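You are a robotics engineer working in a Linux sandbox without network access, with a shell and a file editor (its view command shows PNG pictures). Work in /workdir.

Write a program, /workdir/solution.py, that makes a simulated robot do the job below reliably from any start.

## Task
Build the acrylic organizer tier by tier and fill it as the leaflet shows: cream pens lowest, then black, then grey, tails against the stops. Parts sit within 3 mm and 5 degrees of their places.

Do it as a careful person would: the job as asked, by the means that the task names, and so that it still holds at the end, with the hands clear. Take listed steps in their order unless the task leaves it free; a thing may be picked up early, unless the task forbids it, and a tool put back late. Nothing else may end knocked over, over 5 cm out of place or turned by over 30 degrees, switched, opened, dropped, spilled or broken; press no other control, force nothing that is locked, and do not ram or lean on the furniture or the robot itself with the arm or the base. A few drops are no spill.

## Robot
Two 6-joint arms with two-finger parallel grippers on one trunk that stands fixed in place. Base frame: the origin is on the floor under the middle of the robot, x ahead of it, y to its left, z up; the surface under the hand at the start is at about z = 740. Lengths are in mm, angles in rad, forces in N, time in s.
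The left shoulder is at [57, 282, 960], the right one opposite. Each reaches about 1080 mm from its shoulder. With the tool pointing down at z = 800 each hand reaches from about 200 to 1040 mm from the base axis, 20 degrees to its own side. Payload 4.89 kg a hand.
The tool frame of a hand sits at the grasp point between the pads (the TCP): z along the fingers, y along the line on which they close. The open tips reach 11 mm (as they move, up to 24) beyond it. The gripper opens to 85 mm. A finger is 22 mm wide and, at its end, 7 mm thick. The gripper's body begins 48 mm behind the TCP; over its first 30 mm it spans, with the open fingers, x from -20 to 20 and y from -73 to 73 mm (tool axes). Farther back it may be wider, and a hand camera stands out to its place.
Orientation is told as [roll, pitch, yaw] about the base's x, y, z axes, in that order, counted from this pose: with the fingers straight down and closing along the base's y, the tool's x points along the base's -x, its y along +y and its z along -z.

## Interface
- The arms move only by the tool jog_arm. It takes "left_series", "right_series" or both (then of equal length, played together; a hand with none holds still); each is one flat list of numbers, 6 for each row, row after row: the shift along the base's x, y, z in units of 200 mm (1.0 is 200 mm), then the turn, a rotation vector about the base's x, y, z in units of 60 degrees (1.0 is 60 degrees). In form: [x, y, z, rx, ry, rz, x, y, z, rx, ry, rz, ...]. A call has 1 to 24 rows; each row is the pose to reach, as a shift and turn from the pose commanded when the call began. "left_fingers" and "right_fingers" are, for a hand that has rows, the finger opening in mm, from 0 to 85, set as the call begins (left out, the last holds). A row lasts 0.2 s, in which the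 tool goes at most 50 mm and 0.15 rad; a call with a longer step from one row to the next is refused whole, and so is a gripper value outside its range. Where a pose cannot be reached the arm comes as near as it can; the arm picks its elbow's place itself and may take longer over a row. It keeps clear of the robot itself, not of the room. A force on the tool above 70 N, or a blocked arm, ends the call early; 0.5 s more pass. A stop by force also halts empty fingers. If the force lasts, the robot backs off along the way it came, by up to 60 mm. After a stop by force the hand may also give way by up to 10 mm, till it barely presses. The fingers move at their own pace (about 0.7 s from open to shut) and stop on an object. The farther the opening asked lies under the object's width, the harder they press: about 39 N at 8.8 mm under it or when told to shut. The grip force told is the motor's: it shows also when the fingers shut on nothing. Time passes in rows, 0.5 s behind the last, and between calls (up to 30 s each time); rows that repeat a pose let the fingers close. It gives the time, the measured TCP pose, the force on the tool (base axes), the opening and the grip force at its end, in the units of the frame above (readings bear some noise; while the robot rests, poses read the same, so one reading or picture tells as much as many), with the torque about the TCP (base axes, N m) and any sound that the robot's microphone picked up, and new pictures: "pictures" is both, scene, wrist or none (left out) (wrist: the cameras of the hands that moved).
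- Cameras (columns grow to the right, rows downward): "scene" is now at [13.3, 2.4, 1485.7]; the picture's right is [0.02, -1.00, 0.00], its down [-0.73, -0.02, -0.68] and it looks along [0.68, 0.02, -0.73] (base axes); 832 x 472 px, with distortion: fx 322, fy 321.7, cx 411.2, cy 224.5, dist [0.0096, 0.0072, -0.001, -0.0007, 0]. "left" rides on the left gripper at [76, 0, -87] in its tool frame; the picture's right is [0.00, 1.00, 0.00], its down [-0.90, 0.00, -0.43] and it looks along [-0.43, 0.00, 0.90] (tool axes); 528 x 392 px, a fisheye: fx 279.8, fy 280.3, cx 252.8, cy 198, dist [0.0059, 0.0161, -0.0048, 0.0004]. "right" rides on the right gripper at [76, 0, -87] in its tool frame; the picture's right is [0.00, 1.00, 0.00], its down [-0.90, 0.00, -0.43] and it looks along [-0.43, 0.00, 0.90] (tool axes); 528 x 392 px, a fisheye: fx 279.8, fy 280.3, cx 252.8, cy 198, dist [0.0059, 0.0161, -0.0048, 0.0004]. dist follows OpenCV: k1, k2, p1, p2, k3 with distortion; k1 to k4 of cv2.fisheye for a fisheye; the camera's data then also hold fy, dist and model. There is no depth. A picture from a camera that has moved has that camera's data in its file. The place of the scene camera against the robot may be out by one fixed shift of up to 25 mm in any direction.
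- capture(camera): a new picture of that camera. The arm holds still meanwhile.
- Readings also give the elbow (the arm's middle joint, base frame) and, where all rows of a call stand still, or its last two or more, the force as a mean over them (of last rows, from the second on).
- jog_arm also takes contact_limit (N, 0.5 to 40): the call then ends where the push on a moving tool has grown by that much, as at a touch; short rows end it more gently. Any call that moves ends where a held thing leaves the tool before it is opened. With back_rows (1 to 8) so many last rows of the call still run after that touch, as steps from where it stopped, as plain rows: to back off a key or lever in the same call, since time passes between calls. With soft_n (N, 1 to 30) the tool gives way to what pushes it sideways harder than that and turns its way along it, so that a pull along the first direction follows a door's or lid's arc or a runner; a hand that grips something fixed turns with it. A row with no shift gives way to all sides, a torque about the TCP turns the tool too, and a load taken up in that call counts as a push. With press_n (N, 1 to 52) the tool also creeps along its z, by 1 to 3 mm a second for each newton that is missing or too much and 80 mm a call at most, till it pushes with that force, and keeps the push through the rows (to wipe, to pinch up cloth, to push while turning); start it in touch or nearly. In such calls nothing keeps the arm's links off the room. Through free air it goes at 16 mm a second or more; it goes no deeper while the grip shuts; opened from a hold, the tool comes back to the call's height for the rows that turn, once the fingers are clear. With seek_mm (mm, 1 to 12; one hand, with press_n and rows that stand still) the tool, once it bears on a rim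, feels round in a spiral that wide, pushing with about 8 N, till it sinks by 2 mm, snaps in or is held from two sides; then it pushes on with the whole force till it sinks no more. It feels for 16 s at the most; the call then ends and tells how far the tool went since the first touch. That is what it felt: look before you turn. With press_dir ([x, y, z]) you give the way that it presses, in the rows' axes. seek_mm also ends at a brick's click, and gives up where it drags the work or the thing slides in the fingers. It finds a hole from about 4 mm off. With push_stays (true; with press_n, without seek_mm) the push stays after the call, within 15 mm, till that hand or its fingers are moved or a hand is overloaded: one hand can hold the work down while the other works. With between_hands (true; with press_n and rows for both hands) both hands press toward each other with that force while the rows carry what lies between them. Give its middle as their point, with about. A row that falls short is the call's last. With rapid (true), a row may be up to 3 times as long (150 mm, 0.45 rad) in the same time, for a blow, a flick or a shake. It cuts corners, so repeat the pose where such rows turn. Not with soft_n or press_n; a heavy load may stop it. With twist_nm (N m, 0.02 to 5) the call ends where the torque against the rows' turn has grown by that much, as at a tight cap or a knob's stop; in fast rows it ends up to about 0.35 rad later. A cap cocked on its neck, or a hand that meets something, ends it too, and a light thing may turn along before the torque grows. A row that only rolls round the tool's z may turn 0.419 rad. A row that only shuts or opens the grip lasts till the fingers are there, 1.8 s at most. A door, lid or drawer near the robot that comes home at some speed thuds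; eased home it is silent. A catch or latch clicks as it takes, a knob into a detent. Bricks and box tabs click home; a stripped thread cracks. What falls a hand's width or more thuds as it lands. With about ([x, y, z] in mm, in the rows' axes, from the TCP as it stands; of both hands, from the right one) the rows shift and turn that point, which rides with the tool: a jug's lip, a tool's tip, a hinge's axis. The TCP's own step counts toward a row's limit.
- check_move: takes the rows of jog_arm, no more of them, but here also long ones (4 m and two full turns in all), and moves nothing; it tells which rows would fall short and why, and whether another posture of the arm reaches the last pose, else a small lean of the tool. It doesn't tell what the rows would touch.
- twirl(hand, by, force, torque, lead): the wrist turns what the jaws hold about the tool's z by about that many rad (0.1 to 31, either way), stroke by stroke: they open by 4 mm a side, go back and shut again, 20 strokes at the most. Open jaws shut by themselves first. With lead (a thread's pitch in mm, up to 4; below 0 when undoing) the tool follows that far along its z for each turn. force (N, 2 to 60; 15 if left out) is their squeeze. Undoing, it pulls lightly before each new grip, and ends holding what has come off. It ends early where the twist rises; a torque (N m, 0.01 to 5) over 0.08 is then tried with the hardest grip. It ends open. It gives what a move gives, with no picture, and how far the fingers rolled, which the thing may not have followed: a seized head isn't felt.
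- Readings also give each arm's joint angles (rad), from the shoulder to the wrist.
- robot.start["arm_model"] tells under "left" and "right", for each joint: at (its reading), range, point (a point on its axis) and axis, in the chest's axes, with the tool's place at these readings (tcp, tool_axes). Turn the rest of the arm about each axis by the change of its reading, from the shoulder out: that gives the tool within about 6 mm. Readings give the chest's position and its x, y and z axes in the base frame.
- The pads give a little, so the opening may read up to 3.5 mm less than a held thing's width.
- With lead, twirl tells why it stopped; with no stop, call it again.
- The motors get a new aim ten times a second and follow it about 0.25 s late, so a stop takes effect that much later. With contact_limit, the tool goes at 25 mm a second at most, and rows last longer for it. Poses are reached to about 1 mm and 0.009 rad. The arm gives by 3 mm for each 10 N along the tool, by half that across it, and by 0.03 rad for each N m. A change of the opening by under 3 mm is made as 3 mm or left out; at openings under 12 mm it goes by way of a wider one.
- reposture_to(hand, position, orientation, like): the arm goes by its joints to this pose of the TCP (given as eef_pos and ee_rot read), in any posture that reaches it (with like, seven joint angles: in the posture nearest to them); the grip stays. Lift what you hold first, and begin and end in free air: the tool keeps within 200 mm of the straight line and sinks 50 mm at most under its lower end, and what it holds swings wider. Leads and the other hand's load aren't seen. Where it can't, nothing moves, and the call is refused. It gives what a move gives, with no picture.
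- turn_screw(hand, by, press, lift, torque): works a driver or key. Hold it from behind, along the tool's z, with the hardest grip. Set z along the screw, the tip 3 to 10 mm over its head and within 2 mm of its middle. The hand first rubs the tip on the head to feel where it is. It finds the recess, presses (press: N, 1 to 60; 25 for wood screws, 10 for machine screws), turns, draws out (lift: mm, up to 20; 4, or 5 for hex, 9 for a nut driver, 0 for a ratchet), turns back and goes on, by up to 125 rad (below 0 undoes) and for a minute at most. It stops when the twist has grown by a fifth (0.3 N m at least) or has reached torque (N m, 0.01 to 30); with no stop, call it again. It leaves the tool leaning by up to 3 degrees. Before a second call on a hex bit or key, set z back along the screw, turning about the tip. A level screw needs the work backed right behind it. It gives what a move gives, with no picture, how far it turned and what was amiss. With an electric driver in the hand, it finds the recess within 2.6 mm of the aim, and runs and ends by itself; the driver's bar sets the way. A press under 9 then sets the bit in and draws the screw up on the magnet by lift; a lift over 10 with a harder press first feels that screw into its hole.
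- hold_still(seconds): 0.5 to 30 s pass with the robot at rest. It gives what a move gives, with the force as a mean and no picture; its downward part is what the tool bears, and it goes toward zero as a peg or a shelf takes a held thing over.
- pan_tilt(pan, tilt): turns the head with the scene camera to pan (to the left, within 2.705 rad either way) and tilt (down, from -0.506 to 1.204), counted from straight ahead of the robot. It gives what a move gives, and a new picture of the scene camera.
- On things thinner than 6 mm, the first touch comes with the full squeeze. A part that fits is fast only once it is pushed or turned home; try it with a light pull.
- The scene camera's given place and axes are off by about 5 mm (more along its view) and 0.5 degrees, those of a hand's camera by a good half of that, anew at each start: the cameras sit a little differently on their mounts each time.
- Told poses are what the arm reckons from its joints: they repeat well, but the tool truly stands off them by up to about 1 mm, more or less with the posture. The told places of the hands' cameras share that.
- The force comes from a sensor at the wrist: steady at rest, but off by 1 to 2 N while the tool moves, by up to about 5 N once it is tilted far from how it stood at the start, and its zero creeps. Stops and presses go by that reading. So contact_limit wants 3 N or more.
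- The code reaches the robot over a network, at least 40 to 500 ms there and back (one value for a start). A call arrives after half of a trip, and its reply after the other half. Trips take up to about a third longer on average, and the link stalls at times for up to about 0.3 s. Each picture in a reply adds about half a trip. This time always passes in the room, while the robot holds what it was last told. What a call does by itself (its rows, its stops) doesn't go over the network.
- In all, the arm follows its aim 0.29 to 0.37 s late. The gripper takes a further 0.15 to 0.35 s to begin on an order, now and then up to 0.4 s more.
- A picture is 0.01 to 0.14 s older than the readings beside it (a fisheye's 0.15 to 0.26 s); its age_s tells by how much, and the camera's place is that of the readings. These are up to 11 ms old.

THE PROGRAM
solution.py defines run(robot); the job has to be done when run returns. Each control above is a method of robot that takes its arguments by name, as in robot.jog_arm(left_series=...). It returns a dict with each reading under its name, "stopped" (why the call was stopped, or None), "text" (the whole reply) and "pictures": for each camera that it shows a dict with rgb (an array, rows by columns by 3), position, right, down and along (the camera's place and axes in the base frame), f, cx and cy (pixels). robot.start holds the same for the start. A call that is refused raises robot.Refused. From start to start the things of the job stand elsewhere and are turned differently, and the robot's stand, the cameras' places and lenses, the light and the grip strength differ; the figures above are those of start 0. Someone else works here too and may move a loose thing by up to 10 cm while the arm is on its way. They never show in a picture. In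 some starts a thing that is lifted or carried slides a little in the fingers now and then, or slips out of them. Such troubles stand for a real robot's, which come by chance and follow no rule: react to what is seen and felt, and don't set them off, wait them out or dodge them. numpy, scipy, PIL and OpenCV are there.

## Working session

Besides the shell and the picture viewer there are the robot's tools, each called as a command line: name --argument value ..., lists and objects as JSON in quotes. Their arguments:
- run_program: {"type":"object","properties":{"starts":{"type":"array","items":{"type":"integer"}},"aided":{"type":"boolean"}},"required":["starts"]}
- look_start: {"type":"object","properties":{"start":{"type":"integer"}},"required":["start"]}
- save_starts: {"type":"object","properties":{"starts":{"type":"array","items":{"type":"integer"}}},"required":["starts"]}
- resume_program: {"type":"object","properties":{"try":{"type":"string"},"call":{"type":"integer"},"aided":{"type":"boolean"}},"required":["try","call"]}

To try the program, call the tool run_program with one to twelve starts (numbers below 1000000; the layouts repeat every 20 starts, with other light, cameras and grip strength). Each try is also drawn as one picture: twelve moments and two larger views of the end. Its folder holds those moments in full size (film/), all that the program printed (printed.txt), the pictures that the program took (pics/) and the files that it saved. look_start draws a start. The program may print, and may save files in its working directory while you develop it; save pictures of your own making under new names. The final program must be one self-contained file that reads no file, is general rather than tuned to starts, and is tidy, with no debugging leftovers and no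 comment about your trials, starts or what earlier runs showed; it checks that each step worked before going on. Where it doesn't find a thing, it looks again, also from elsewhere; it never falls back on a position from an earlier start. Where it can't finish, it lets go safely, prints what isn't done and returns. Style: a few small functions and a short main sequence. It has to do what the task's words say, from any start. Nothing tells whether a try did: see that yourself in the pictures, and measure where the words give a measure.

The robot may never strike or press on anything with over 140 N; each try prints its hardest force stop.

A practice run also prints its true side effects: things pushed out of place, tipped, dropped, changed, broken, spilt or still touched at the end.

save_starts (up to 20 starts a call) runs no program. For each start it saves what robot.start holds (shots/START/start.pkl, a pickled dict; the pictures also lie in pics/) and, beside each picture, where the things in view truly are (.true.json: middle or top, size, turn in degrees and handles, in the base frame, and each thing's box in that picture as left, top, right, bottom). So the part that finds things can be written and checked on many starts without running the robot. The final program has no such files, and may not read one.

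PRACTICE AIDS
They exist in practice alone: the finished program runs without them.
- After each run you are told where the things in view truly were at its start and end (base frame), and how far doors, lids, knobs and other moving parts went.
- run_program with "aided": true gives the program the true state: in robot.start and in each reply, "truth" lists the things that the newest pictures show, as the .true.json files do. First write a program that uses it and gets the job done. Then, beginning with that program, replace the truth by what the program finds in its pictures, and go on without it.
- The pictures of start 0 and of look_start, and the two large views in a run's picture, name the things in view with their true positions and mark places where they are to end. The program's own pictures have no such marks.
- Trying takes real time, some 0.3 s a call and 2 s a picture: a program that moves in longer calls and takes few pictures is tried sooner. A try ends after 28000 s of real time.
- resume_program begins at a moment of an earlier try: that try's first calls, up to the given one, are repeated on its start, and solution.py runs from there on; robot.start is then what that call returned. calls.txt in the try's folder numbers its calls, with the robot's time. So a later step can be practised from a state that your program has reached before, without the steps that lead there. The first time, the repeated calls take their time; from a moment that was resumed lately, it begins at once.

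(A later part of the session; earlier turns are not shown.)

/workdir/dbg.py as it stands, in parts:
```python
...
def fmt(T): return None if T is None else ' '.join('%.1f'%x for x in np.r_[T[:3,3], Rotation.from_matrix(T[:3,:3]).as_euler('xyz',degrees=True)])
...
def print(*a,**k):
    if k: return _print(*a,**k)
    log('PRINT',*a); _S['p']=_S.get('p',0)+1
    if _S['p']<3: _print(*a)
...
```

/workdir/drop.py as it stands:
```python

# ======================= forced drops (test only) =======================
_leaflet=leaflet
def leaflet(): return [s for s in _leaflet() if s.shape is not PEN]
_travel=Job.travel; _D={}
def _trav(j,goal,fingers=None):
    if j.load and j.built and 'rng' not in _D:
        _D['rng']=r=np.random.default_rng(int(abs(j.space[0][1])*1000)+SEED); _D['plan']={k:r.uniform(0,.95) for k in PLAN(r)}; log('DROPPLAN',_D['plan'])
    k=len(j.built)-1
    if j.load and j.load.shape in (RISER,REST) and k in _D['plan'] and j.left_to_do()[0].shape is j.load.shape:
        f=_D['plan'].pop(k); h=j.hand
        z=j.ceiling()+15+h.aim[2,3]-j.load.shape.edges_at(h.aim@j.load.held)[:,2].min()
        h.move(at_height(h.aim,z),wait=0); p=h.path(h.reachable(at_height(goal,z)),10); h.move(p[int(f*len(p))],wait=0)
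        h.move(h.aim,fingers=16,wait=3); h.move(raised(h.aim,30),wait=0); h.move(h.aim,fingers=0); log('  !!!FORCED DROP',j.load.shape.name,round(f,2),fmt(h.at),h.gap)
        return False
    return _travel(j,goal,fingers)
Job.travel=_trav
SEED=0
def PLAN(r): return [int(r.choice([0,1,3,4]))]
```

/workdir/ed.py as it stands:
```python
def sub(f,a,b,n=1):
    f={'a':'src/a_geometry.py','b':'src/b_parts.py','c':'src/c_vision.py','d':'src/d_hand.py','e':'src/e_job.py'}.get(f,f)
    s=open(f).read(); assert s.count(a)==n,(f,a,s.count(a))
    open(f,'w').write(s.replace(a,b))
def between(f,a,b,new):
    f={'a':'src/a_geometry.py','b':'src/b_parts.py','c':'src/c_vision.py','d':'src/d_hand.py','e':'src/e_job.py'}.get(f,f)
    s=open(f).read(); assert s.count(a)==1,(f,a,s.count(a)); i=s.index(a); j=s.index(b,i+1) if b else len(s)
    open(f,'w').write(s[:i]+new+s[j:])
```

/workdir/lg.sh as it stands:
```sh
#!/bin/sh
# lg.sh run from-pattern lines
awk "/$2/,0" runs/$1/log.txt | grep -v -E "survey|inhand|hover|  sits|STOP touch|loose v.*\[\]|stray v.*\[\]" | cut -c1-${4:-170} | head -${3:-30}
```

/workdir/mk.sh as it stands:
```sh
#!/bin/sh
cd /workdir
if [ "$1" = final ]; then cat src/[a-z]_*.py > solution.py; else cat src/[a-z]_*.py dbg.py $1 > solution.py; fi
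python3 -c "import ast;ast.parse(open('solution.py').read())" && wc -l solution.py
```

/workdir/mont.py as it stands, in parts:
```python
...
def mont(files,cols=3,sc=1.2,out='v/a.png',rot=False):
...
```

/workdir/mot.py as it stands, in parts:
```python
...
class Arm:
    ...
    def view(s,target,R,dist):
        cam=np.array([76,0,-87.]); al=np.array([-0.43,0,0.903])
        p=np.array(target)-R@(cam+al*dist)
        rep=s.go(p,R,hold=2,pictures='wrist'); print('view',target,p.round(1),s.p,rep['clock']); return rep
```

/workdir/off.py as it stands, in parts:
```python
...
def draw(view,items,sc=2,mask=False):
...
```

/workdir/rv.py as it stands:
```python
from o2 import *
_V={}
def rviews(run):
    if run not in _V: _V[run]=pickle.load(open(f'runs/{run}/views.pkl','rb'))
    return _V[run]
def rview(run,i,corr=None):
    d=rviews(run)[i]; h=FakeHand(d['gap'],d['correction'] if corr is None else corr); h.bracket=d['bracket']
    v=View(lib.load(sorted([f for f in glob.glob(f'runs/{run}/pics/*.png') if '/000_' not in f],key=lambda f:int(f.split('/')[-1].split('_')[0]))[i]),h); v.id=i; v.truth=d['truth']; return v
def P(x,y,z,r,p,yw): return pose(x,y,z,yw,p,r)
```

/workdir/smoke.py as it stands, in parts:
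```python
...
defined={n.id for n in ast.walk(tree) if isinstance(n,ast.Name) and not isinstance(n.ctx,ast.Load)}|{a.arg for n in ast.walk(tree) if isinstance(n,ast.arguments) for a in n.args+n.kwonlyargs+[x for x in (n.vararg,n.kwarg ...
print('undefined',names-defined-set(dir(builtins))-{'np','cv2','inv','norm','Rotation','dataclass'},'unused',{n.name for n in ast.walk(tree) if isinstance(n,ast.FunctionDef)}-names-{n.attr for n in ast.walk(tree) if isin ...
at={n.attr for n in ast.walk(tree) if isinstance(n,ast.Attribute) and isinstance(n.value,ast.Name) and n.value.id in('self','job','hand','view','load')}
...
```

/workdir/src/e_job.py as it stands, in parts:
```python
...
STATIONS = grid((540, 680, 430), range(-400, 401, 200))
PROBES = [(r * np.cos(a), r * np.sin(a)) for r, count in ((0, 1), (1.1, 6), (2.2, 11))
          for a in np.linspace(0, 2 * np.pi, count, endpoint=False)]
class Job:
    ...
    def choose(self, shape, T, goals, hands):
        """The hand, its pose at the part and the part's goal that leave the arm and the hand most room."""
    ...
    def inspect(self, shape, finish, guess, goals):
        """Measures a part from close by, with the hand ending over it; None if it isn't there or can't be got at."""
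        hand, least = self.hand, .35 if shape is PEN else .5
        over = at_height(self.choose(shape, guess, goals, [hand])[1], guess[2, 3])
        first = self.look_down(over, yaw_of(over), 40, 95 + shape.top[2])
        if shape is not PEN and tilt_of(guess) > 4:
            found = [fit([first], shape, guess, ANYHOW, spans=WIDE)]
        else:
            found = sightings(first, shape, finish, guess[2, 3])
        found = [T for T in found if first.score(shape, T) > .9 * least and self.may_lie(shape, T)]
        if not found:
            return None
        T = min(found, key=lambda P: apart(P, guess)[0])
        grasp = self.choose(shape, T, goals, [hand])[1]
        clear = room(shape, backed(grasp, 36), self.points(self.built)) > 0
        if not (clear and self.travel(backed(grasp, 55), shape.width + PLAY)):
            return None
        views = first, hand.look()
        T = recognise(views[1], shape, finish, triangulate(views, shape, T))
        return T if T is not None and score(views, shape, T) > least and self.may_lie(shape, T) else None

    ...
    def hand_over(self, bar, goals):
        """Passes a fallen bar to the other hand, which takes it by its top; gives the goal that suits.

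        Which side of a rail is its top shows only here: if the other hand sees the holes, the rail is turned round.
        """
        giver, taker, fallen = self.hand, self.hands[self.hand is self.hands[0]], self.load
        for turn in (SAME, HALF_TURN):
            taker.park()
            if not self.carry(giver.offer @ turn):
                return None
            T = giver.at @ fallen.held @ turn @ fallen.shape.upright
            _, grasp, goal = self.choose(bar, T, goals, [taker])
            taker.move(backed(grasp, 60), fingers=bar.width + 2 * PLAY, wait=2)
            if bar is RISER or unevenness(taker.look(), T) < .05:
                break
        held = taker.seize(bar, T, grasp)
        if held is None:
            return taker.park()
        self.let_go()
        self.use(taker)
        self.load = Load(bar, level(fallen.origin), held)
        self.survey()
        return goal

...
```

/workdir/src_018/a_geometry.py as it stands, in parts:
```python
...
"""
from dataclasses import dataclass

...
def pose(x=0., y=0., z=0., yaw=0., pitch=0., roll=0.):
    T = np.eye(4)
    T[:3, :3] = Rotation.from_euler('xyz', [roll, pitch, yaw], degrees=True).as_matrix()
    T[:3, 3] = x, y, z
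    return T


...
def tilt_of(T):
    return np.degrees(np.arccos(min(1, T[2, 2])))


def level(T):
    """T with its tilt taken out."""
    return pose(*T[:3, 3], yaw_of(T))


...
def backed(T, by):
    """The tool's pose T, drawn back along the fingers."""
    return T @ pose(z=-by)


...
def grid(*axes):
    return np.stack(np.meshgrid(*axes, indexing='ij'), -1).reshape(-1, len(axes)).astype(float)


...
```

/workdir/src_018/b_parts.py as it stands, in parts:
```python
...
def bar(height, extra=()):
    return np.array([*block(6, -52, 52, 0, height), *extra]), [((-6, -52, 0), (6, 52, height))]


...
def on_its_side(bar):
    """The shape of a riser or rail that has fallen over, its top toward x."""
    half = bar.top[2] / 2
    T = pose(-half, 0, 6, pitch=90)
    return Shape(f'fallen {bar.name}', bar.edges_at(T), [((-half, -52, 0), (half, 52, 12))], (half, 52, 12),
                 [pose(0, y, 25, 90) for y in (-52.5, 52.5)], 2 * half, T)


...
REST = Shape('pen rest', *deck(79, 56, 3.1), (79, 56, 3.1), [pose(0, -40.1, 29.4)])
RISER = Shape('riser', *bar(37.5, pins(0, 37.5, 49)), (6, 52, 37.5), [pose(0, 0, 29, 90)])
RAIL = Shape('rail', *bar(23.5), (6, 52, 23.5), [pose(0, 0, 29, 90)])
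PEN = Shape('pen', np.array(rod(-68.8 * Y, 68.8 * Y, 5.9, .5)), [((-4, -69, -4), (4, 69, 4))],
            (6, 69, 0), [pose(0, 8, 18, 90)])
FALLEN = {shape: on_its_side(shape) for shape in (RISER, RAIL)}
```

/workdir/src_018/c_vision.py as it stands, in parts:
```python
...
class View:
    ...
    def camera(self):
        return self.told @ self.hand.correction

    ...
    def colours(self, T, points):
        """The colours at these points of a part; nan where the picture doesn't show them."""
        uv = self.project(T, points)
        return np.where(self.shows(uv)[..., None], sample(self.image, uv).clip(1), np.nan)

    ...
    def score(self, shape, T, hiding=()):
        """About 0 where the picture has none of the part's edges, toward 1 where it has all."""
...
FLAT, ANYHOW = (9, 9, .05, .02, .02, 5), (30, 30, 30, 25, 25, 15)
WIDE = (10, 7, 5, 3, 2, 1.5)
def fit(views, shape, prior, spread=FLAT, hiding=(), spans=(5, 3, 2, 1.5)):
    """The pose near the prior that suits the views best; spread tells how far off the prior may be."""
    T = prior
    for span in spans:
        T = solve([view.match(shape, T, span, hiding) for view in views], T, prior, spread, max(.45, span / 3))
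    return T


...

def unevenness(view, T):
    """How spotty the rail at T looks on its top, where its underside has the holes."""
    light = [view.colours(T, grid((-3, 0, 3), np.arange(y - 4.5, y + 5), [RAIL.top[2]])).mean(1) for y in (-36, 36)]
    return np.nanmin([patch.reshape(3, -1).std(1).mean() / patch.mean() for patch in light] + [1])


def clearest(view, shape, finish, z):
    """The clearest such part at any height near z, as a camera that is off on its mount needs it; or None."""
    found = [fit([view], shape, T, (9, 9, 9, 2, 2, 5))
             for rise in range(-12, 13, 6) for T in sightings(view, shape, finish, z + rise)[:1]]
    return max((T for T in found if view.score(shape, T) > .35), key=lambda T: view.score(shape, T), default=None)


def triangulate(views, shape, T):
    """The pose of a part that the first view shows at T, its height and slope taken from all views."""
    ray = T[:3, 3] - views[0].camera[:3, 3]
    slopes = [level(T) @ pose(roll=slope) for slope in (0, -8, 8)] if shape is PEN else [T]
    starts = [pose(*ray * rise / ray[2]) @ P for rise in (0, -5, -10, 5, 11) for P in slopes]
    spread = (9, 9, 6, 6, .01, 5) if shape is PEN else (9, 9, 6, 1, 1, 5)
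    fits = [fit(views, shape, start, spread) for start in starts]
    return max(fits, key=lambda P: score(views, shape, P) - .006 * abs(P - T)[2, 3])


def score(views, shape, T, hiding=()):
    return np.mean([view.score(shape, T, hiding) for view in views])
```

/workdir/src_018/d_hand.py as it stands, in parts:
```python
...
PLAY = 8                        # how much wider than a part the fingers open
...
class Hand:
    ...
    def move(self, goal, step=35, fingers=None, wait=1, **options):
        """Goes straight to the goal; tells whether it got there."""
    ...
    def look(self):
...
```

```bash
cd /workdir; python3 summ.py 018 150; ./lg.sh 018_start4023 'STEP 12' 24 220
```

```text
== 018_start4012 installs 20 [' 1192 END real 1962']
     53 s0 slide pen px 0 true (0.1, 1.3, -2.4) tilt 83
    199 s6 !!!REJECT 593.8 401.2 744.0 0.0 0.0 -95.9
    361 s11 seat 1.1 1.3 0.1 0.1 0.0 -0.2 11.8 stops 3
    557 s18 seat 0.6 1.1 2.5 -0.2 -0.4 0.2 11.8 stops 4
   final off: [('sign', 11.5, -21.9, 37.0, 179.0, 82.0)]
== 018_start4013 installs 21 [' 1282 END real 1883']
    393 s13 !!!PICK FAILED l 26.9 None
   final off: []
== 018_start4014 installs 20 [' 1128 END real 1824']
    336 s11 slide riser px 0 true (-0.4, 1.0, 2.2) tilt 1
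    361 s12 slide riser px 0 true (-0.5, -0.1, -4.0) tilt 1
   final off: []
== 018_start4015 installs 20 [' 1134 END real 1821']
     43 s0 slide pen px 0 true (-0.2, -0.7, 3.2) tilt 83
    200 s6 slide pen rest px 0 true (-0.8, -0.3, -5.2) tilt 1
    362 s12 slide riser px 0 true (-1.0, -0.4, -2.1) tilt 0
   final off: [('tech', -39.6, -17.5, 78.0, 177.0, 82.0)]
== 018_start4016 installs 20 [' 1166 END real 1853']
   final off: []
== 018_start4017 installs 20 [' 1263 END real 1932']
    200 s5 slide riser px 0 true (-0.0, -0.1, -20.6) tilt 0
    226 s6 slide pen rest px 0 true (0.2, -1.3, -5.0) tilt 1
    256 s7 slide pen px 0 true (0.6, 1.1, 3.5) tilt 83
    306 s9 slide pen px 0 true (0.4, -0.3, 2.5) tilt 82
    393 s12 seat 0.9 0.4 0.1 -0.0 0.3 0.6 11.8 stops 2
    605 s19 seat 1.1 -1.5 3.6 -0.1 -0.0 0.2 11.8 stops 7
   final off: []
== 018_start4018 installs 20 [' 1425 END real 1960']
     73 s0 slide pen px 0 true (-0.8, 0.6, 3.2) tilt 81
     98 s1 slide pen px 0 true (-1.5, 1.7, 2.5) tilt 83
    185 s4 seat 0.5 -0.3 0.1 -0.1 -0.1 -0.1 12.0 stops 2
    242 s5 seat 1.2 1.5 0.3 0.0 -0.2 0.5 12.0 stops 9
    249 s5 !!!SITS NOT 3 pen 0.2 2.1 0.7 0.9 -0.0 0.5 [0.0, 0.44]
    492 s12 seat 1.3 -2.1 -0.1 -0.2 -0.0 0.6 12.0 stops 16
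    684 s19 seat 1.4 1.1 1.5 -0.1 0.1 0.4 12.0 stops 2
   final off: [('tech', 12.2, -17.2, 78.0, -179.0, 82.0)]
== 018_start4019 installs 20 [' 1244 END real 2001']
    196 s4 seat -0.6 0.6 0.0 0.2 -0.1 -0.2 11.9 stops 2
    399 s11 seat -0.6 0.2 0.2 0.0 0.0 0.2 11.9 stops 5
   final off: []
== 018_start4020 installs 20 [' 1200 END real 1938']
     91 s0 slide pen px 0 true (-0.8, 2.4, 2.2) tilt 83
    196 s4 slide riser px 0 true (0.9, -0.9, -19.5) tilt 1
    275 s7 slide pen px 0 true (-0.8, 1.6, 2.3) tilt 83
    325 s9 slide pen px 0 true (-0.5, 1.6, 2.6) tilt 81
    350 s10 slide pen px 0 true (0.0, 1.6, 3.4) tilt 83
    432 s12 seat 0.9 -0.4 -0.4 -0.3 0.0 0.7 12.0 stops 7
    484 s14 slide pen px 0 true (-1.0, 2.5, 2.2) tilt 83
   final off: []
== 018_start4021 installs 20 [' 1151 END real 1862']
   final off: []
== 018_start4022 installs 20 [' 1142 END real 1787']
   final off: []
== 018_start4023 installs 20 [' 2908 END real 4052']
    161 s4 slide riser px 0 true (29.0, -16.8, -34.6) tilt 82
    217 s6 slide pen rest px 0 true (-0.9, 0.8, -6.0) tilt 1
    378 s12 STOP !!!stopped in row 11 (left hand): the held thing left the tool; the commanded pose is now the measured one [511.7, 196.4, 913.6] 0.0 [0.2, -0.3, 
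    378 s12 NOTE heard thud
    378 s12 !!!SEAT FAILED -206.1 -13.6 83.8 0.1 -0.3 84.5 0.0 stops 1
    393 s12 !!!PICK FAILED l 53.1 None
    407 s12 !!!PICK FAILED l 44.9 None
    415 s12 !!!REJECT 513.2 210.9 747.3 20.5 28.6 -153.6
    423 s12 !!!REJECT 511.9 210.3 749.4 12.6 8.2 -155.0
    431 s12 !!!REJECT 511.6 210.0 751.2 22.0 25.4 -154.2
    441 s12 !!!REJECT 573.9 20.5 800.2 0.0 0.0 106.3
    443 s12 !!!REJECT 573.5 55.3 800.2 0.0 0.0 107.1
    452 s12 !!!REJECT 549.1 77.1 818.9 3.6 7.5 -77.4
   NOT DONE 8
   final off: [('rise', -654.1, -466.6, -734.0, 88.0, 90.0), ('call', 175.0, -154.5, 16.0, 161.0, 90.0), ('rest', -425.9, 17.8, 17.0, -20.0, 0.0)]
 363   848 STEP 12 acrylic riser real 1530
 366   856   loose v 111 l [(455, 375, 743, 0.76)]
 371   870   tri v [112, 113] 455.2 375.9 743.8 -0.1 -0.4 84.6 [0.75, 0.85]
 376   878   pick l 11.9 -0.3 0.0 29.6 179.9 0.4 90.0
 378   883    STOP !!!stopped in row 11 (left hand): the held thing left the tool; the commanded pose is now the measured one [511.7, 196.4, 913.6] 0.0 [0.2, -0.3, 0.3]
 378   883    NOTE heard thud
 378   883   !!!SEAT FAILED -206.1 -13.6 83.8 0.1 -0.3 84.5 0.0 stops 1
 380   885       TRUTH acrylic riser [487.0, 202.0, 746.0] 27.0 90
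 382   887 STEP 12 acrylic riser real 1570
 384   892   stray v 117 l [('fallen riser', 492, 204, 740, 8, 0.79)]
 389   928   tri v [118, 119] 491.0 204.5 741.3 -0.6 0.1 -151.9 [0.75, 0.78]
 393   936   !!!PICK FAILED l 53.1 None
 393   936 STEP 12 acrylic riser real 1808
 396   941   stray v 120 l [('fallen riser', 494, 204, 739, 14, 0.76)]
 402   984   tri v [121, 122] 492.8 204.0 740.1 3.6 12.3 -151.9 [0.73, 0.59]
 407   995   !!!PICK FAILED l 44.9 None
 407   995 STEP 12 acrylic riser real 1934
 410  1000       TRUTH acrylic riser [506.0, 209.0, 746.0] 25.0 90
 410  1000   stray v 123 l [('fallen riser', 513, 211, 747, 35, 0.73)]
 415  1037   tri v [124, 125] 513.0 207.1 744.2 15.0 -3.9 -153.7 [0.55, 0.34]
 415  1037   !!!REJECT 513.2 210.9 747.3 20.5 28.6 -153.6
 418  1042   stray v 126 l [('fallen riser', 512, 210, 749, 15, 0.78)]
 423  1079   tri v [127, 128] 515.4 217.0 763.0 9.5 13.9 -151.7 [0.51, 0.0]
 423  1079   !!!REJECT 511.9 210.3 749.4 12.6 8.2 -155.0
```

```bash
cd /workdir && ./lg.sh 018_start4023 '^ 423' 60 200 | grep -v "loose v"; sed -n '389,393p' runs/018_start4023/calls.txt | cut -c1-200
```

```text
 423  1079   tri v [127, 128] 515.4 217.0 763.0 9.5 13.9 -151.7 [0.51, 0.0]
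 423  1079   !!!REJECT 511.9 210.3 749.4 12.6 8.2 -155.0
 426  1084   stray v 129 l [('fallen riser', 512, 210, 751, 33, 0.76)]
 431  1122   tri v [130, 131] 515.0 215.4 761.0 10.9 12.2 -152.0 [0.52, 0.0]
 431  1122   !!!REJECT 511.6 210.0 751.2 22.0 25.4 -154.2
 434  1127   stray v 132 l [('riser', 574, 20, 800, 0, 0.46), ('riser', 573, 55, 800, 0, 0.3)]
 441  1168   !!!REJECT 573.9 20.5 800.2 0.0 0.0 106.3
 443  1176   !!!REJECT 573.5 55.3 800.2 0.0 0.0 107.1
 445  1183   stray v 137 r [('fallen riser', 549, 77, 819, 8, 0.66), ('riser', 565, -2, 800, 0, 0.34)]
 452  1225   !!!REJECT 549.1 77.1 818.9 3.6 7.5 -77.4
 460  1238   !!!REJECT 565.4 -1.5 800.2 -0.0 0.0 102.7
 464  1251   stray v 144 l [('fallen riser', 510, 216, 748, 3, 0.71), ('fallen riser', 599, -44, 739, 31, 0.65), ('riser', 550, 92, 800, 0, 0.31)]
 473  1296   tri v [147, 148] 510.5 212.1 741.6 -0.5 0.0 -155.4 [0.74, 0.78]
 477  1303   !!!PICK FAILED l 52.8 None
 477  1303 STEP 12 acrylic riser real 2294
 480  1308   stray v 149 l [('fallen riser', 508, 211, 752, 21, 0.75)]
 485  1344   tri v [150, 151] 511.7 209.1 741.5 -4.9 -2.3 -155.5 [0.65, 0.65]
 490  1355   !!!PICK FAILED l 44.9 None
 490  1355 STEP 12 acrylic riser real 2358
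 493  1360       TRUTH acrylic riser [498.0, 202.0, 746.0] 33.0 90
 493  1360   stray v 152 l [('fallen riser', 503, 206, 746, 18, 0.76)]
 498  1396   tri v [153, 154] 501.8 205.6 741.4 -0.7 -0.2 -147.4 [0.74, 0.78]
 506  1414   !!!PICK FAILED l 52.8 None
 506  1414 STEP 12 acrylic riser real 2418
 509  1420   stray v 155 l [('fallen riser', 501, 205, 751, 20, 0.78)]
 514  1456   tri v [156, 157] 503.3 203.3 742.4 -5.0 -1.6 -147.5 [0.6, 0.67]
 519  1464   pick l 38.0 -51.8 0.0 26.6 180.0 0.0 -90.0
 521  1469    STOP !!!stopped in row 9 (left hand): the held thing left the tool; the commanded pose is now the measured one [462.3, 192.9, 951.7] 0.0 [3.8, 4.0, -0.8]
 521  1469   !!!HAND OVER FAILED [('462.3 192.9 951.7 -150.1 -1.3 159.4', 0.0), ('479.7 -419.8 1000.0 180.0 -0.1 179.8', 85.1)] -51.8 0.0 26.6 180.0 0.0 -90.0
 522  1471    NOTE heard thud, thud
 523  1471       TRUTH acrylic riser [-62.0, 579.0, 6.0] 13.0 90
 525  1473 STEP 12 acrylic riser real 2482
 537  1641   stray v 166 l [('fallen riser', 553, 61, 817, 38, 0.67), ('riser', 522, 166, 800, 0, 0.46)]
 545  1686   !!!REJECT 553.4 60.5 816.5 -26.8 27.4 -109.4
 554  1706   !!!REJECT 522.2 166.2 800.2 -0.0 0.0 101.9
 557  1718   stray v 173 l [('riser', 574, 21, 800, 0, 0.44), ('riser', 573, 55, 800, 0, 0.38)]
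 564  1759   !!!REJECT 573.5 21.1 800.2 0.0 0.0 105.4
 566  1766   !!!REJECT 573.3 55.1 800.2 0.0 0.0 107.1
 572  1813   stray v 179 l [('fallen riser', 551, 79, 814, 13, 0.73), ('fallen riser', 577, 7, 810, 8, 0.66), ('fallen riser', 563, 54, 821, 9, 0.65)]
 578  1850   !!!REJECT 551.1 79.0 813.7 -6.7 11.4 -77.9
 586  1864   !!!REJECT 577.4 6.7 810.1 8.3 -0.9 103.7
 591  1873   tri v [186, 187] 566.8 55.6 810.8 -7.7 8.7 -77.9 [0.63, 0.31]
 591  1873   !!!REJECT 563.5 54.0 820.7 -4.4 8.2 -77.5
 596  1885   stray v 188 l [('riser', 560, 118, 800, 0, 0.32), ('riser', 565, 94, 800, 0, 0.29)]
 603  1928   !!!REJECT 560.0 117.7 800.2 0.0 0.0 110.2
 605  1934   !!!REJECT 564.7 94.1 800.2 0.0 0.0 110.4
 616  1990   !!!REJECT 580.0 276.2 744.0 0.0 -0.0 84.9
 620  2001   stray v 197 r [('riser', 544, 151, 800, 0, 0.33)]
 627  2042   !!!REJECT 543.9 150.5 800.2 0.0 -0.0 85.0
 631  2054   stray v 201 r [('fallen riser', 578, -4, 831, 32, 0.66)]
 637  2092   !!!REJECT 577.9 -4.3 830.8 -20.0 -25.6 102.5
 656  2359   stray v 213 l [('fallen riser', 554, 59, 816, 38, 0.67), ('fallen riser', 537, 85, 841, 39, 0.66), ('riser', 522, 166, 800, 0, 0.48)]
 664  2404   !!!REJECT 554.1 59.2 815.6 -27.2 27.5 -109.6
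 672  2420   !!!REJECT 537.5 84.7 840.7 -29.3 27.1 -114.6
 674  2425   !!!REJECT 522.2 165.6 800.2 -0.0 0.0 102.0
 677  2436   stray v 221 l [('riser', 574, 20, 800, 0, 0.42)]
 684  2478   !!!REJECT 573.9 20.4 800.2 0.0 0.0 106.3
 688  2491   stray v 225 l [('riser', 549, 92, 800, 0, 0.32)]
 695  2534   !!!REJECT 549.5 92.0 800.2 0.0 -0.0 111.6
389 928.4 s capture
390 929.8 s jog_arm
391 932.4 s jog_arm
392 934.3 s jog_arm
393 936.1 s jog_arm
```

```bash
cd /workdir && cat > q7.py <<'E'
from rv import *
r='018_start4023'
ims=[]
for i,T in ((117,P(492,204,740,0,0,-152)),(118,P(491,204.5,741.3,-.6,.1,-151.9)),(119,P(491,204.5,741.3,-.6,.1,-151.9)),(124,P(511,211,740,0,0,-155))):
    v=rview(r,i); ims.append(draw(v,[(FALLEN[RISER],T,'')],sc=2))
mont(ims,2,.75)
E
python3 q7.py
```

```text
(no output)
```

View /workdir/v/a.png

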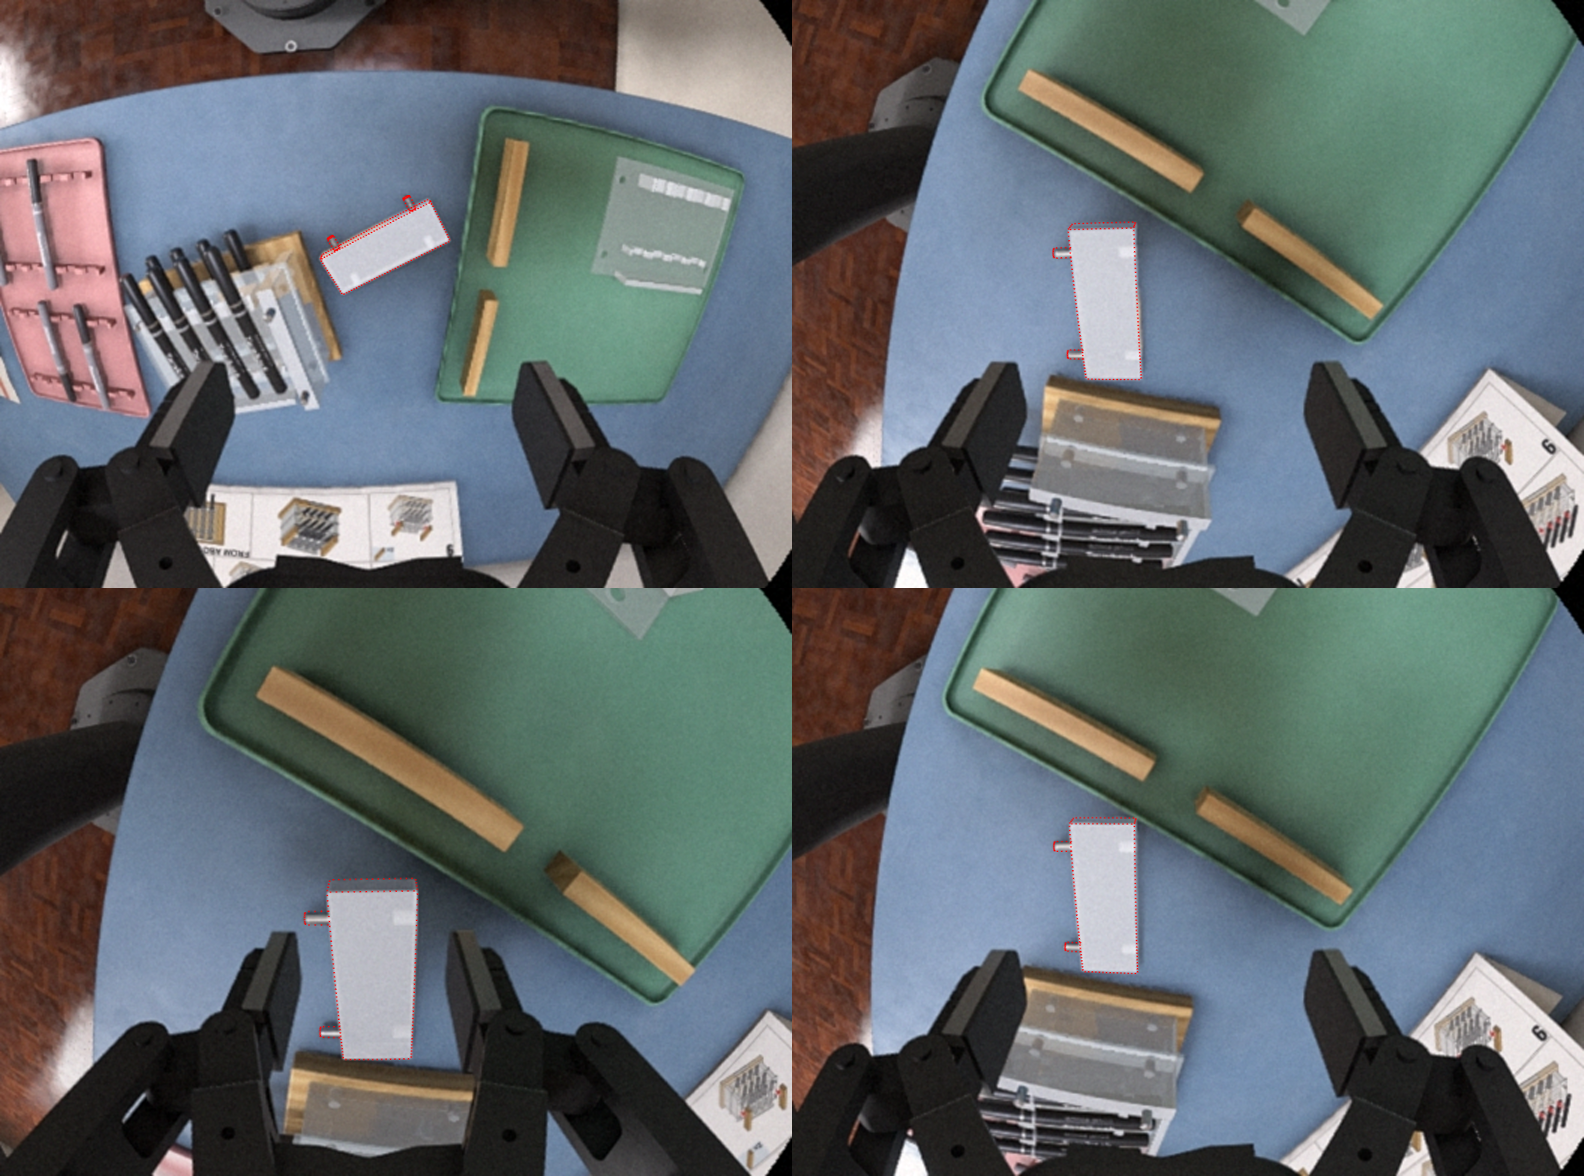

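```bash
cd /workdir && grep -h "sits 1[89]" runs/018_*/log.txt | cut -c12-; echo; awk '/STEP 13/,/STEP 14/' runs/018_start4013/log.txt | cut -c1-170 | head -24; awk '/STEP 12/,/STEP 13/' runs/018_start4018/log.txt | cut -c1-170; grep CALIB runs/018_start4018/log.txt
```

```text
  sits 18 rail -0.6 -0.3 -0.1 -0.3 0.4 -0.1 [0.69, 0.87]
  sits 19 rail -0.3 0.5 -0.1 -0.3 -0.2 0.2 [0.88, 0.79]
  sits 18 rail 0.4 0.1 -0.6 -0.0 0.2 -0.6 [0.82, 0.82]
  sits 19 rail 0.2 0.8 -0.6 -0.2 -0.4 0.2 [0.86, 0.81]
  sits 18 rail 0.4 -0.2 -0.4 -0.4 0.6 -0.3 [0.78, 0.86]
  sits 19 rail 0.4 0.0 0.4 -0.1 -0.5 0.7 [0.9, 0.82]
  sits 18 rail -0.1 0.0 -1.0 -0.3 0.2 -0.6 [0.75, 0.89]
  sits 19 rail 0.1 -0.6 0.2 0.0 -0.1 0.4 [0.9, 0.73]
  sits 18 rail 0.1 -0.2 -0.1 -0.6 0.7 0.3 [0.8, 0.88]
  sits 19 rail 0.6 1.4 -0.6 -0.1 -0.7 0.6 [0.85, 0.67]
  sits 18 rail 0.6 -0.4 -0.9 -0.3 0.5 -0.0 [0.81, 0.87]
  sits 19 rail 1.0 0.2 -0.4 0.4 -0.7 0.4 [0.72, 0.85]
  sits 18 rail 0.1 0.2 -0.4 -0.2 0.4 0.1 [0.76, 0.83]
  sits 19 rail 1.0 -0.3 -0.1 0.3 -0.4 0.4 [0.81, 0.9]
  sits 18 rail 0.1 0.3 -0.4 -0.4 1.3 -0.0 [0.79, 0.85]
  sits 19 rail 0.1 0.6 0.4 0.1 -1.0 0.2 [0.77, 0.86]
  sits 18 rail -0.2 -0.6 -0.7 -0.1 0.9 -0.1 [0.68, 0.82]
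  sits 19 rail 0.8 -0.0 -0.1 0.2 -0.8 0.4 [0.8, 0.88]
  sits 18 rail 0.1 -0.0 -0.4 -0.4 0.1 0.2 [0.79, 0.88]
  sits 19 rail -0.1 1.4 0.6 -0.2 -0.6 0.2 [0.9, 0.79]
  sits 18 rail 0.6 -1.2 0.2 0.0 1.0 0.4 [0.89, 0.78]
  sits 19 rail 0.3 -0.2 -0.6 0.0 -0.8 -0.5 [0.83, 0.75]

 382   853 STEP 13 acrylic pen rest real 1367
 384   857   loose v 109 l [(660, 471, 744, 0.66)]
 389   868   tri v [110, 111] 660.1 471.9 744.6 0.7 0.1 -86.9 [0.71, 0.84]
 391   872    STOP touch [620.9, 469.5, 794.2] 20.1 [-0.4, 0.4, 1.0]
 393   876   !!!PICK FAILED l 26.9 None
 393   876 STEP 13 acrylic pen rest real 1388
 396   881       TRUTH acrylic pen rest [584.0, 422.0, 757.0] -89.0 0
 396   881   stray v 112 l []
 396   881   loose v 112 l [(583, 421, 743, 0.54)]
 401   907   tri v [113, 114] 583.6 421.1 744.6 0.5 -0.1 -88.9 [0.7, 0.82]
 406   916   pick l 11.9 0.1 40.1 29.3 -179.5 0.2 -180.0
 411   925       TRUTH acrylic pen rest [542.0, 113.0, 879.0] 88.0 1
 411   925   inhand v 116 px 0 true [([0.3, -0.3, 12.8], 1)]
 411   925   hover 337 0.47 pen rest
 413   931    STOP touch [580.8, 110.2, 867.9] 11.9 [-0.7, 0.3, 1.5]
 413   931   seat -0.0 0.2 0.1 0.1 0.0 -0.2 11.9 stops 1
 417   937       TRUTH acrylic pen rest [541.0, 112.0, 851.0] 88.0 0
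 419   939   survey l v [117, 118] 540.6 111.6 740.2 0.0 0.0 87.5 [0.79, 0.77]
 419   939   sits 13 pen rest 0.0 0.0 -0.1 0.2 0.0 0.0 [0.79, 0.77]
 419   939 STEP 14 grey pen real 1482
 414   899 STEP 12 acrylic riser real 1372
 416   903   loose v 120 l [(557, 417, 743, 0.77)]
 421   919   tri v [121, 122] 557.5 417.4 744.0 -0.3 -0.0 86.6 [0.78, 0.88]
 426   927   pick l 12.0 -0.3 -0.0 29.5 179.6 0.0 90.0
 430   933       TRUTH acrylic riser [635.0, 198.0, 853.0] -29.0 0
 430   933   inhand v 124 px 0 true [([0.3, 0.5, 25.2], 0)]
 430   933   hover 450 0.59 riser
 432   938    STOP touch [635.0, 200.3, 835.6] 12.0 [-0.7, 1.4, -1.9]
 433   938       TRUTH acrylic riser [635.0, 200.0, 831.0] -29.0 0
 433   938   slide 0.75 z 835.6
 436   943    STOP touch [634.2, 199.1, 837.7] 12.0 [-1.6, 0.7, 0.2]
 437   943   slide 0.75 z 837.7
 441   948   slide 0.75 z 837.6
 445   953   slide 0.75 z 837.2
 449   958   slide 0.75 z 836.8
 453   963   slide 0.75 z 835.8
 457   968   slide 0.75 z 835.6
 461   973   slide 0.75 z 837.4
 465   977   slide 0.25 z 837.4
 469   982       TRUTH acrylic riser [632.0, 197.0, 833.0] -29.0 0
 469   982   slide 0.25 z 837.4
 473   987   slide 0.25 z 837.9
 477   992   slide 0.25 z 837.6
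 481   997   slide 0.75 z 837.6
 485  1002   slide 0.75 z 837.5
 489  1007   slide 0.75 z 837.5
 492  1012   seat 1.3 -2.1 -0.1 -0.2 -0.0 0.6 12.0 stops 16
 497  1020       TRUTH acrylic riser [635.0, 201.0, 825.0] -29.0 0
 499  1022   survey l v [140, 141] 696.6 165.1 740.1 0.0 -0.0 150.5 [0.63, 0.57]
 499  1022   sits 12 riser 0.7 -1.0 -0.3 -0.3 0.0 0.6 [0.75, 0.77]
 499  1022 STEP 13 acrylic pen rest real 1507
  11    34 CALIB left 695.6 166.9 740.0 0.0 -0.0 149.4 | 1.0 -1.7 1.4 -0.4 0.3 -0.1
  21    86 CALIB right 694.6 168.3 740.0 0.0 -0.0 149.3 | -2.7 -3.3 -0.8 -0.4 0.1 0.2
```

```bash
cd /workdir && cat > q8.py <<'E'
from rv import *
def tri2(views, shape, T):
    ray = T[:3, 3] - views[0].camera[:3, 3]
    starts = [pose(*ray * rise / ray[2]) @ P for rise in (0, -5, -10, 5, 11) for P in (T, level(T))]
    fits = [fit(views, shape, start, (9,9,6,SP,SP,5),spans=SPN) for start in starts]
    return max(fits, key=lambda P: score(views, shape, P) - .006 * abs(P - T)[2, 3])
F=FALLEN[RISER]
cases=[('018_start4023',117+1,F,P(492,204,740,0,8,-152)),('018_start4023',121,F,P(492.8,204,740.1,3.6,12.3,-151.9)),('018_start4023',124,F,P(513.2,210.9,747.3,20.5,28.6,-153.6)),('018_start4023',127,F,P(511.9,210.3,749.4,12.6,8.2,-155.0)),('018_start4023',130,F,P(511.6,210,751.2,22,25.4,-154.2)),('018_start4023',150,F,P(511.7,209.1,741.5,-4.9,-2.3,-155.5)),('018_start4023',156,F,P(503.3,203.3,742.4,-5,-1.6,-147.5)),
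('017_start3010',26,F,P(572,153.2,747.3,-4.3,12,-115.9)),('017_start3010',32,F,P(601.4,141.5,747.8,-7,7,-138.4)),('017_start3006',56,F,P(754.2,152.5,739.7,1.8,13,-130.1))]
for r,i,sh,g in cases:
    views=[rview(r,i),rview(r,i+1)]
    c=[fit(views[:1],sh,G,ANYHOW,spans=WIDE) for G in (g,level(g))]+[fit(views[:1],sh,level(g),(9,9,15,.1,.1,5),spans=WIDE)]
    print(r[4:],i,'first',[(round(T[2,3]),round(tilt_of(T)),round(views[0].score(sh,T),2)) for T in c])
    T=max(c,key=lambda T:views[0].score(sh,T))
    for SP,SPN in ((1,(5,3,2,1.5)),(6,(5,3,2,1.5)),(10,WIDE)):
        Q=tri2(views,sh,T); print('     ',SP,fmt(Q),[round(v.score(sh,Q),2) for v in views])
E
python3 q8.py
```

```text
start4023 118 first [(744, 2, 0.79), (744, 2, 0.78), (741, 0, 0.76)]
      1 [491.01, 204.52, 741.34, -0.61, 0.11, -151.95] [0.75, 0.78]
      6 [491.05, 204.4, 741.18, -0.43, -0.0, -151.95] [0.74, 0.78]
      10 [491.05, 204.42, 741.21, -0.45, 0.06, -151.95] [0.75, 0.78]
start4023 121 first [(743, 13, 0.72), (743, 13, 0.72), (739, 0, 0.72)]
      1 [491.01, 203.41, 739.69, 0.1, 0.59, -151.95] [0.69, 0.73]
      6 [491.33, 203.51, 739.8, 0.25, 3.53, -152.0] [0.72, 0.74]
      10 [491.39, 203.56, 739.95, 0.26, 4.23, -151.96] [0.73, 0.74]
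start4023 124 first [(749, 16, 0.51), (744, 2, 0.79), (740, 0, 0.76)]
      1 [510.67, 211.87, 740.91, -0.86, 0.69, -155.36] [0.77, 0.7]
      6 [510.63, 211.68, 740.57, -0.44, 0.13, -155.34] [0.75, 0.7]
      10 [510.56, 211.72, 740.38, -0.08, -0.15, -155.33] [0.75, 0.71]
start4023 127 first [(763, 17, 0.51), (742, 5, 0.61), (741, 0, 0.75)]
      1 [510.6, 211.38, 740.38, -0.01, 0.09, -155.33] [0.73, 0.73]
      6 [510.64, 211.38, 740.34, -0.02, 0.45, -155.31] [0.74, 0.73]
      10 [510.63, 211.39, 740.36, -0.02, 0.45, -155.3] [0.75, 0.73]
start4023 130 first [(760, 17, 0.46), (753, 12, 0.5), (740, 0, 0.74)]
      1 [510.58, 211.19, 740.28, -0.09, 0.28, -155.35] [0.73, 0.72]
      6 [510.66, 211.23, 740.26, -0.11, 1.3, -155.34] [0.74, 0.73]
      10 [510.65, 211.26, 740.29, -0.11, 1.33, -155.34] [0.74, 0.73]
start4023 150 first [(741, 5, 0.62), (743, 1, 0.82), (741, 0, 0.81)]
      1 [510.69, 211.7, 741.43, -0.74, -0.11, -155.35] [0.81, 0.81]
      6 [510.65, 211.65, 741.41, -0.69, -0.45, -155.37] [0.8, 0.81]
      10 [510.62, 211.73, 741.56, -0.76, -0.44, -155.36] [0.8, 0.81]
start4023 156 first [(742, 5, 0.57), (743, 2, 0.79), (741, 0, 0.77)]
      1 [501.86, 205.62, 742.15, -0.93, -0.25, -147.4] [0.78, 0.81]
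      6 [501.81, 205.44, 741.96, -0.8, -1.0, -147.43] [0.77, 0.8]
      10 [501.8, 205.47, 742.01, -0.82, -0.97, -147.43] [0.77, 0.8]
start3010 26 first [(747, 13, 0.79), (751, 8, 0.54), (750, 0, 0.51)]
      1 [572.0, 153.15, 747.26, -4.29, 11.98, -115.95] [0.8, 0.81]
      6 [571.99, 153.14, 747.22, -4.22, 11.93, -115.92] [0.8, 0.82]
      10 [572.02, 153.16, 747.27, -4.18, 12.04, -115.94] [0.8, 0.81]
start3010 32 first [(748, 10, 0.85), (751, 13, 0.79), (746, 0, 0.66)]
      1 [601.43, 141.51, 747.8, -6.95, 7.03, -138.44] [0.85, 0.8]
      6 [601.42, 141.51, 747.77, -6.73, 6.93, -138.39] [0.86, 0.8]
      10 [601.43, 141.52, 747.81, -6.8, 7.06, -138.42] [0.85, 0.79]
start3006 56 first [(743, 14, 0.76), (742, 13, 0.78), (740, 0, 0.76)]
      1 [753.28, 151.03, 739.11, -0.23, 0.59, -130.07] [0.76, 0.77]
      6 [753.34, 151.14, 739.47, -0.51, 3.08, -130.03] [0.76, 0.75]
      10 [753.41, 151.25, 739.46, -0.53, 4.04, -130.02] [0.76, 0.73]
```

```bash
cd /workdir && python3 - <<'E'
from ed import *
sub('a',"from dataclasses import dataclass","from dataclasses import dataclass, replace")
sub('smoke.py',"'dataclass'}","'dataclass','replace'}")
sub('b',"for y in (-52.5, 52.5)]","for y in (-21, 21)]")
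sub('c',"for slope in (0, -8, 8)] if shape is PEN else [T]","for slope in (0, -8, 8)] if shape is PEN else [T, level(T)]")
between('c',"def unevenness(","def clearest(",'''def refit(view, shape, T):
    """The best fit near T for a part whose slope is in doubt."""
    starts = (T, ANYHOW), (level(T), ANYHOW), (level(T), (9, 9, 15, .1, .1, 5))
    return max((fit([view], shape, *start, spans=WIDE) for start in starts), key=lambda P: view.score(shape, P))


def unevenness(view, T):
    """How spotty the face at T looks; a hole shows as a spot."""
    light = view.colours(T, grid((-3, 0, 3), np.arange(-4.5, 5), [0])).mean(1)
    return light.reshape(3, -1).std(1).mean() / light.mean()


''')
sub('e',"found = [fit([first], shape, guess, ANYHOW, spans=WIDE)]","found = [refit(first, shape, guess)]")
sub('e',"((0, 1), (1.1, 6), (2.2, 11))","((0, 1), (1.1, 6), (2.2, 11), (3.2, 16))")
sub('e',"""            _, grasp, goal = self.choose(bar, T, goals, [taker])
            taker.move(backed(grasp, 60), fingers=bar.width + 2 * PLAY, wait=2)
            if bar is RISER or unevenness(taker.look(), T) < .05:
""","""            free_end = -np.sign((inv(T) @ giver.at)[1, 3])
            _, grasp, goal = self.choose(replace(bar, grips=[pose(y=16 * free_end) @ bar.grips[0]]), T, goals, [taker])
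            taker.move(backed(grasp, 60), fingers=bar.width + 2 * PLAY, wait=2)
            if bar is RISER or unevenness(taker.look(), T @ pose(0, 36 * free_end, bar.top[2])) < .05:
""")
sub('drop.py',"in (RISER,REST)","in (RISER,REST,RAIL)")
sub('drop.py',"return [int(r.choice([0,1,3,4]))]","return [int(r.choice([0,1,3,4])),int(r.choice([6,7]))]")
E
python3 smoke.py | tail -2; ./mk.sh drop.py
```

```text
undefined set() unused {'__init__', 'run'}
attrs? set()
1167 solution.py
```

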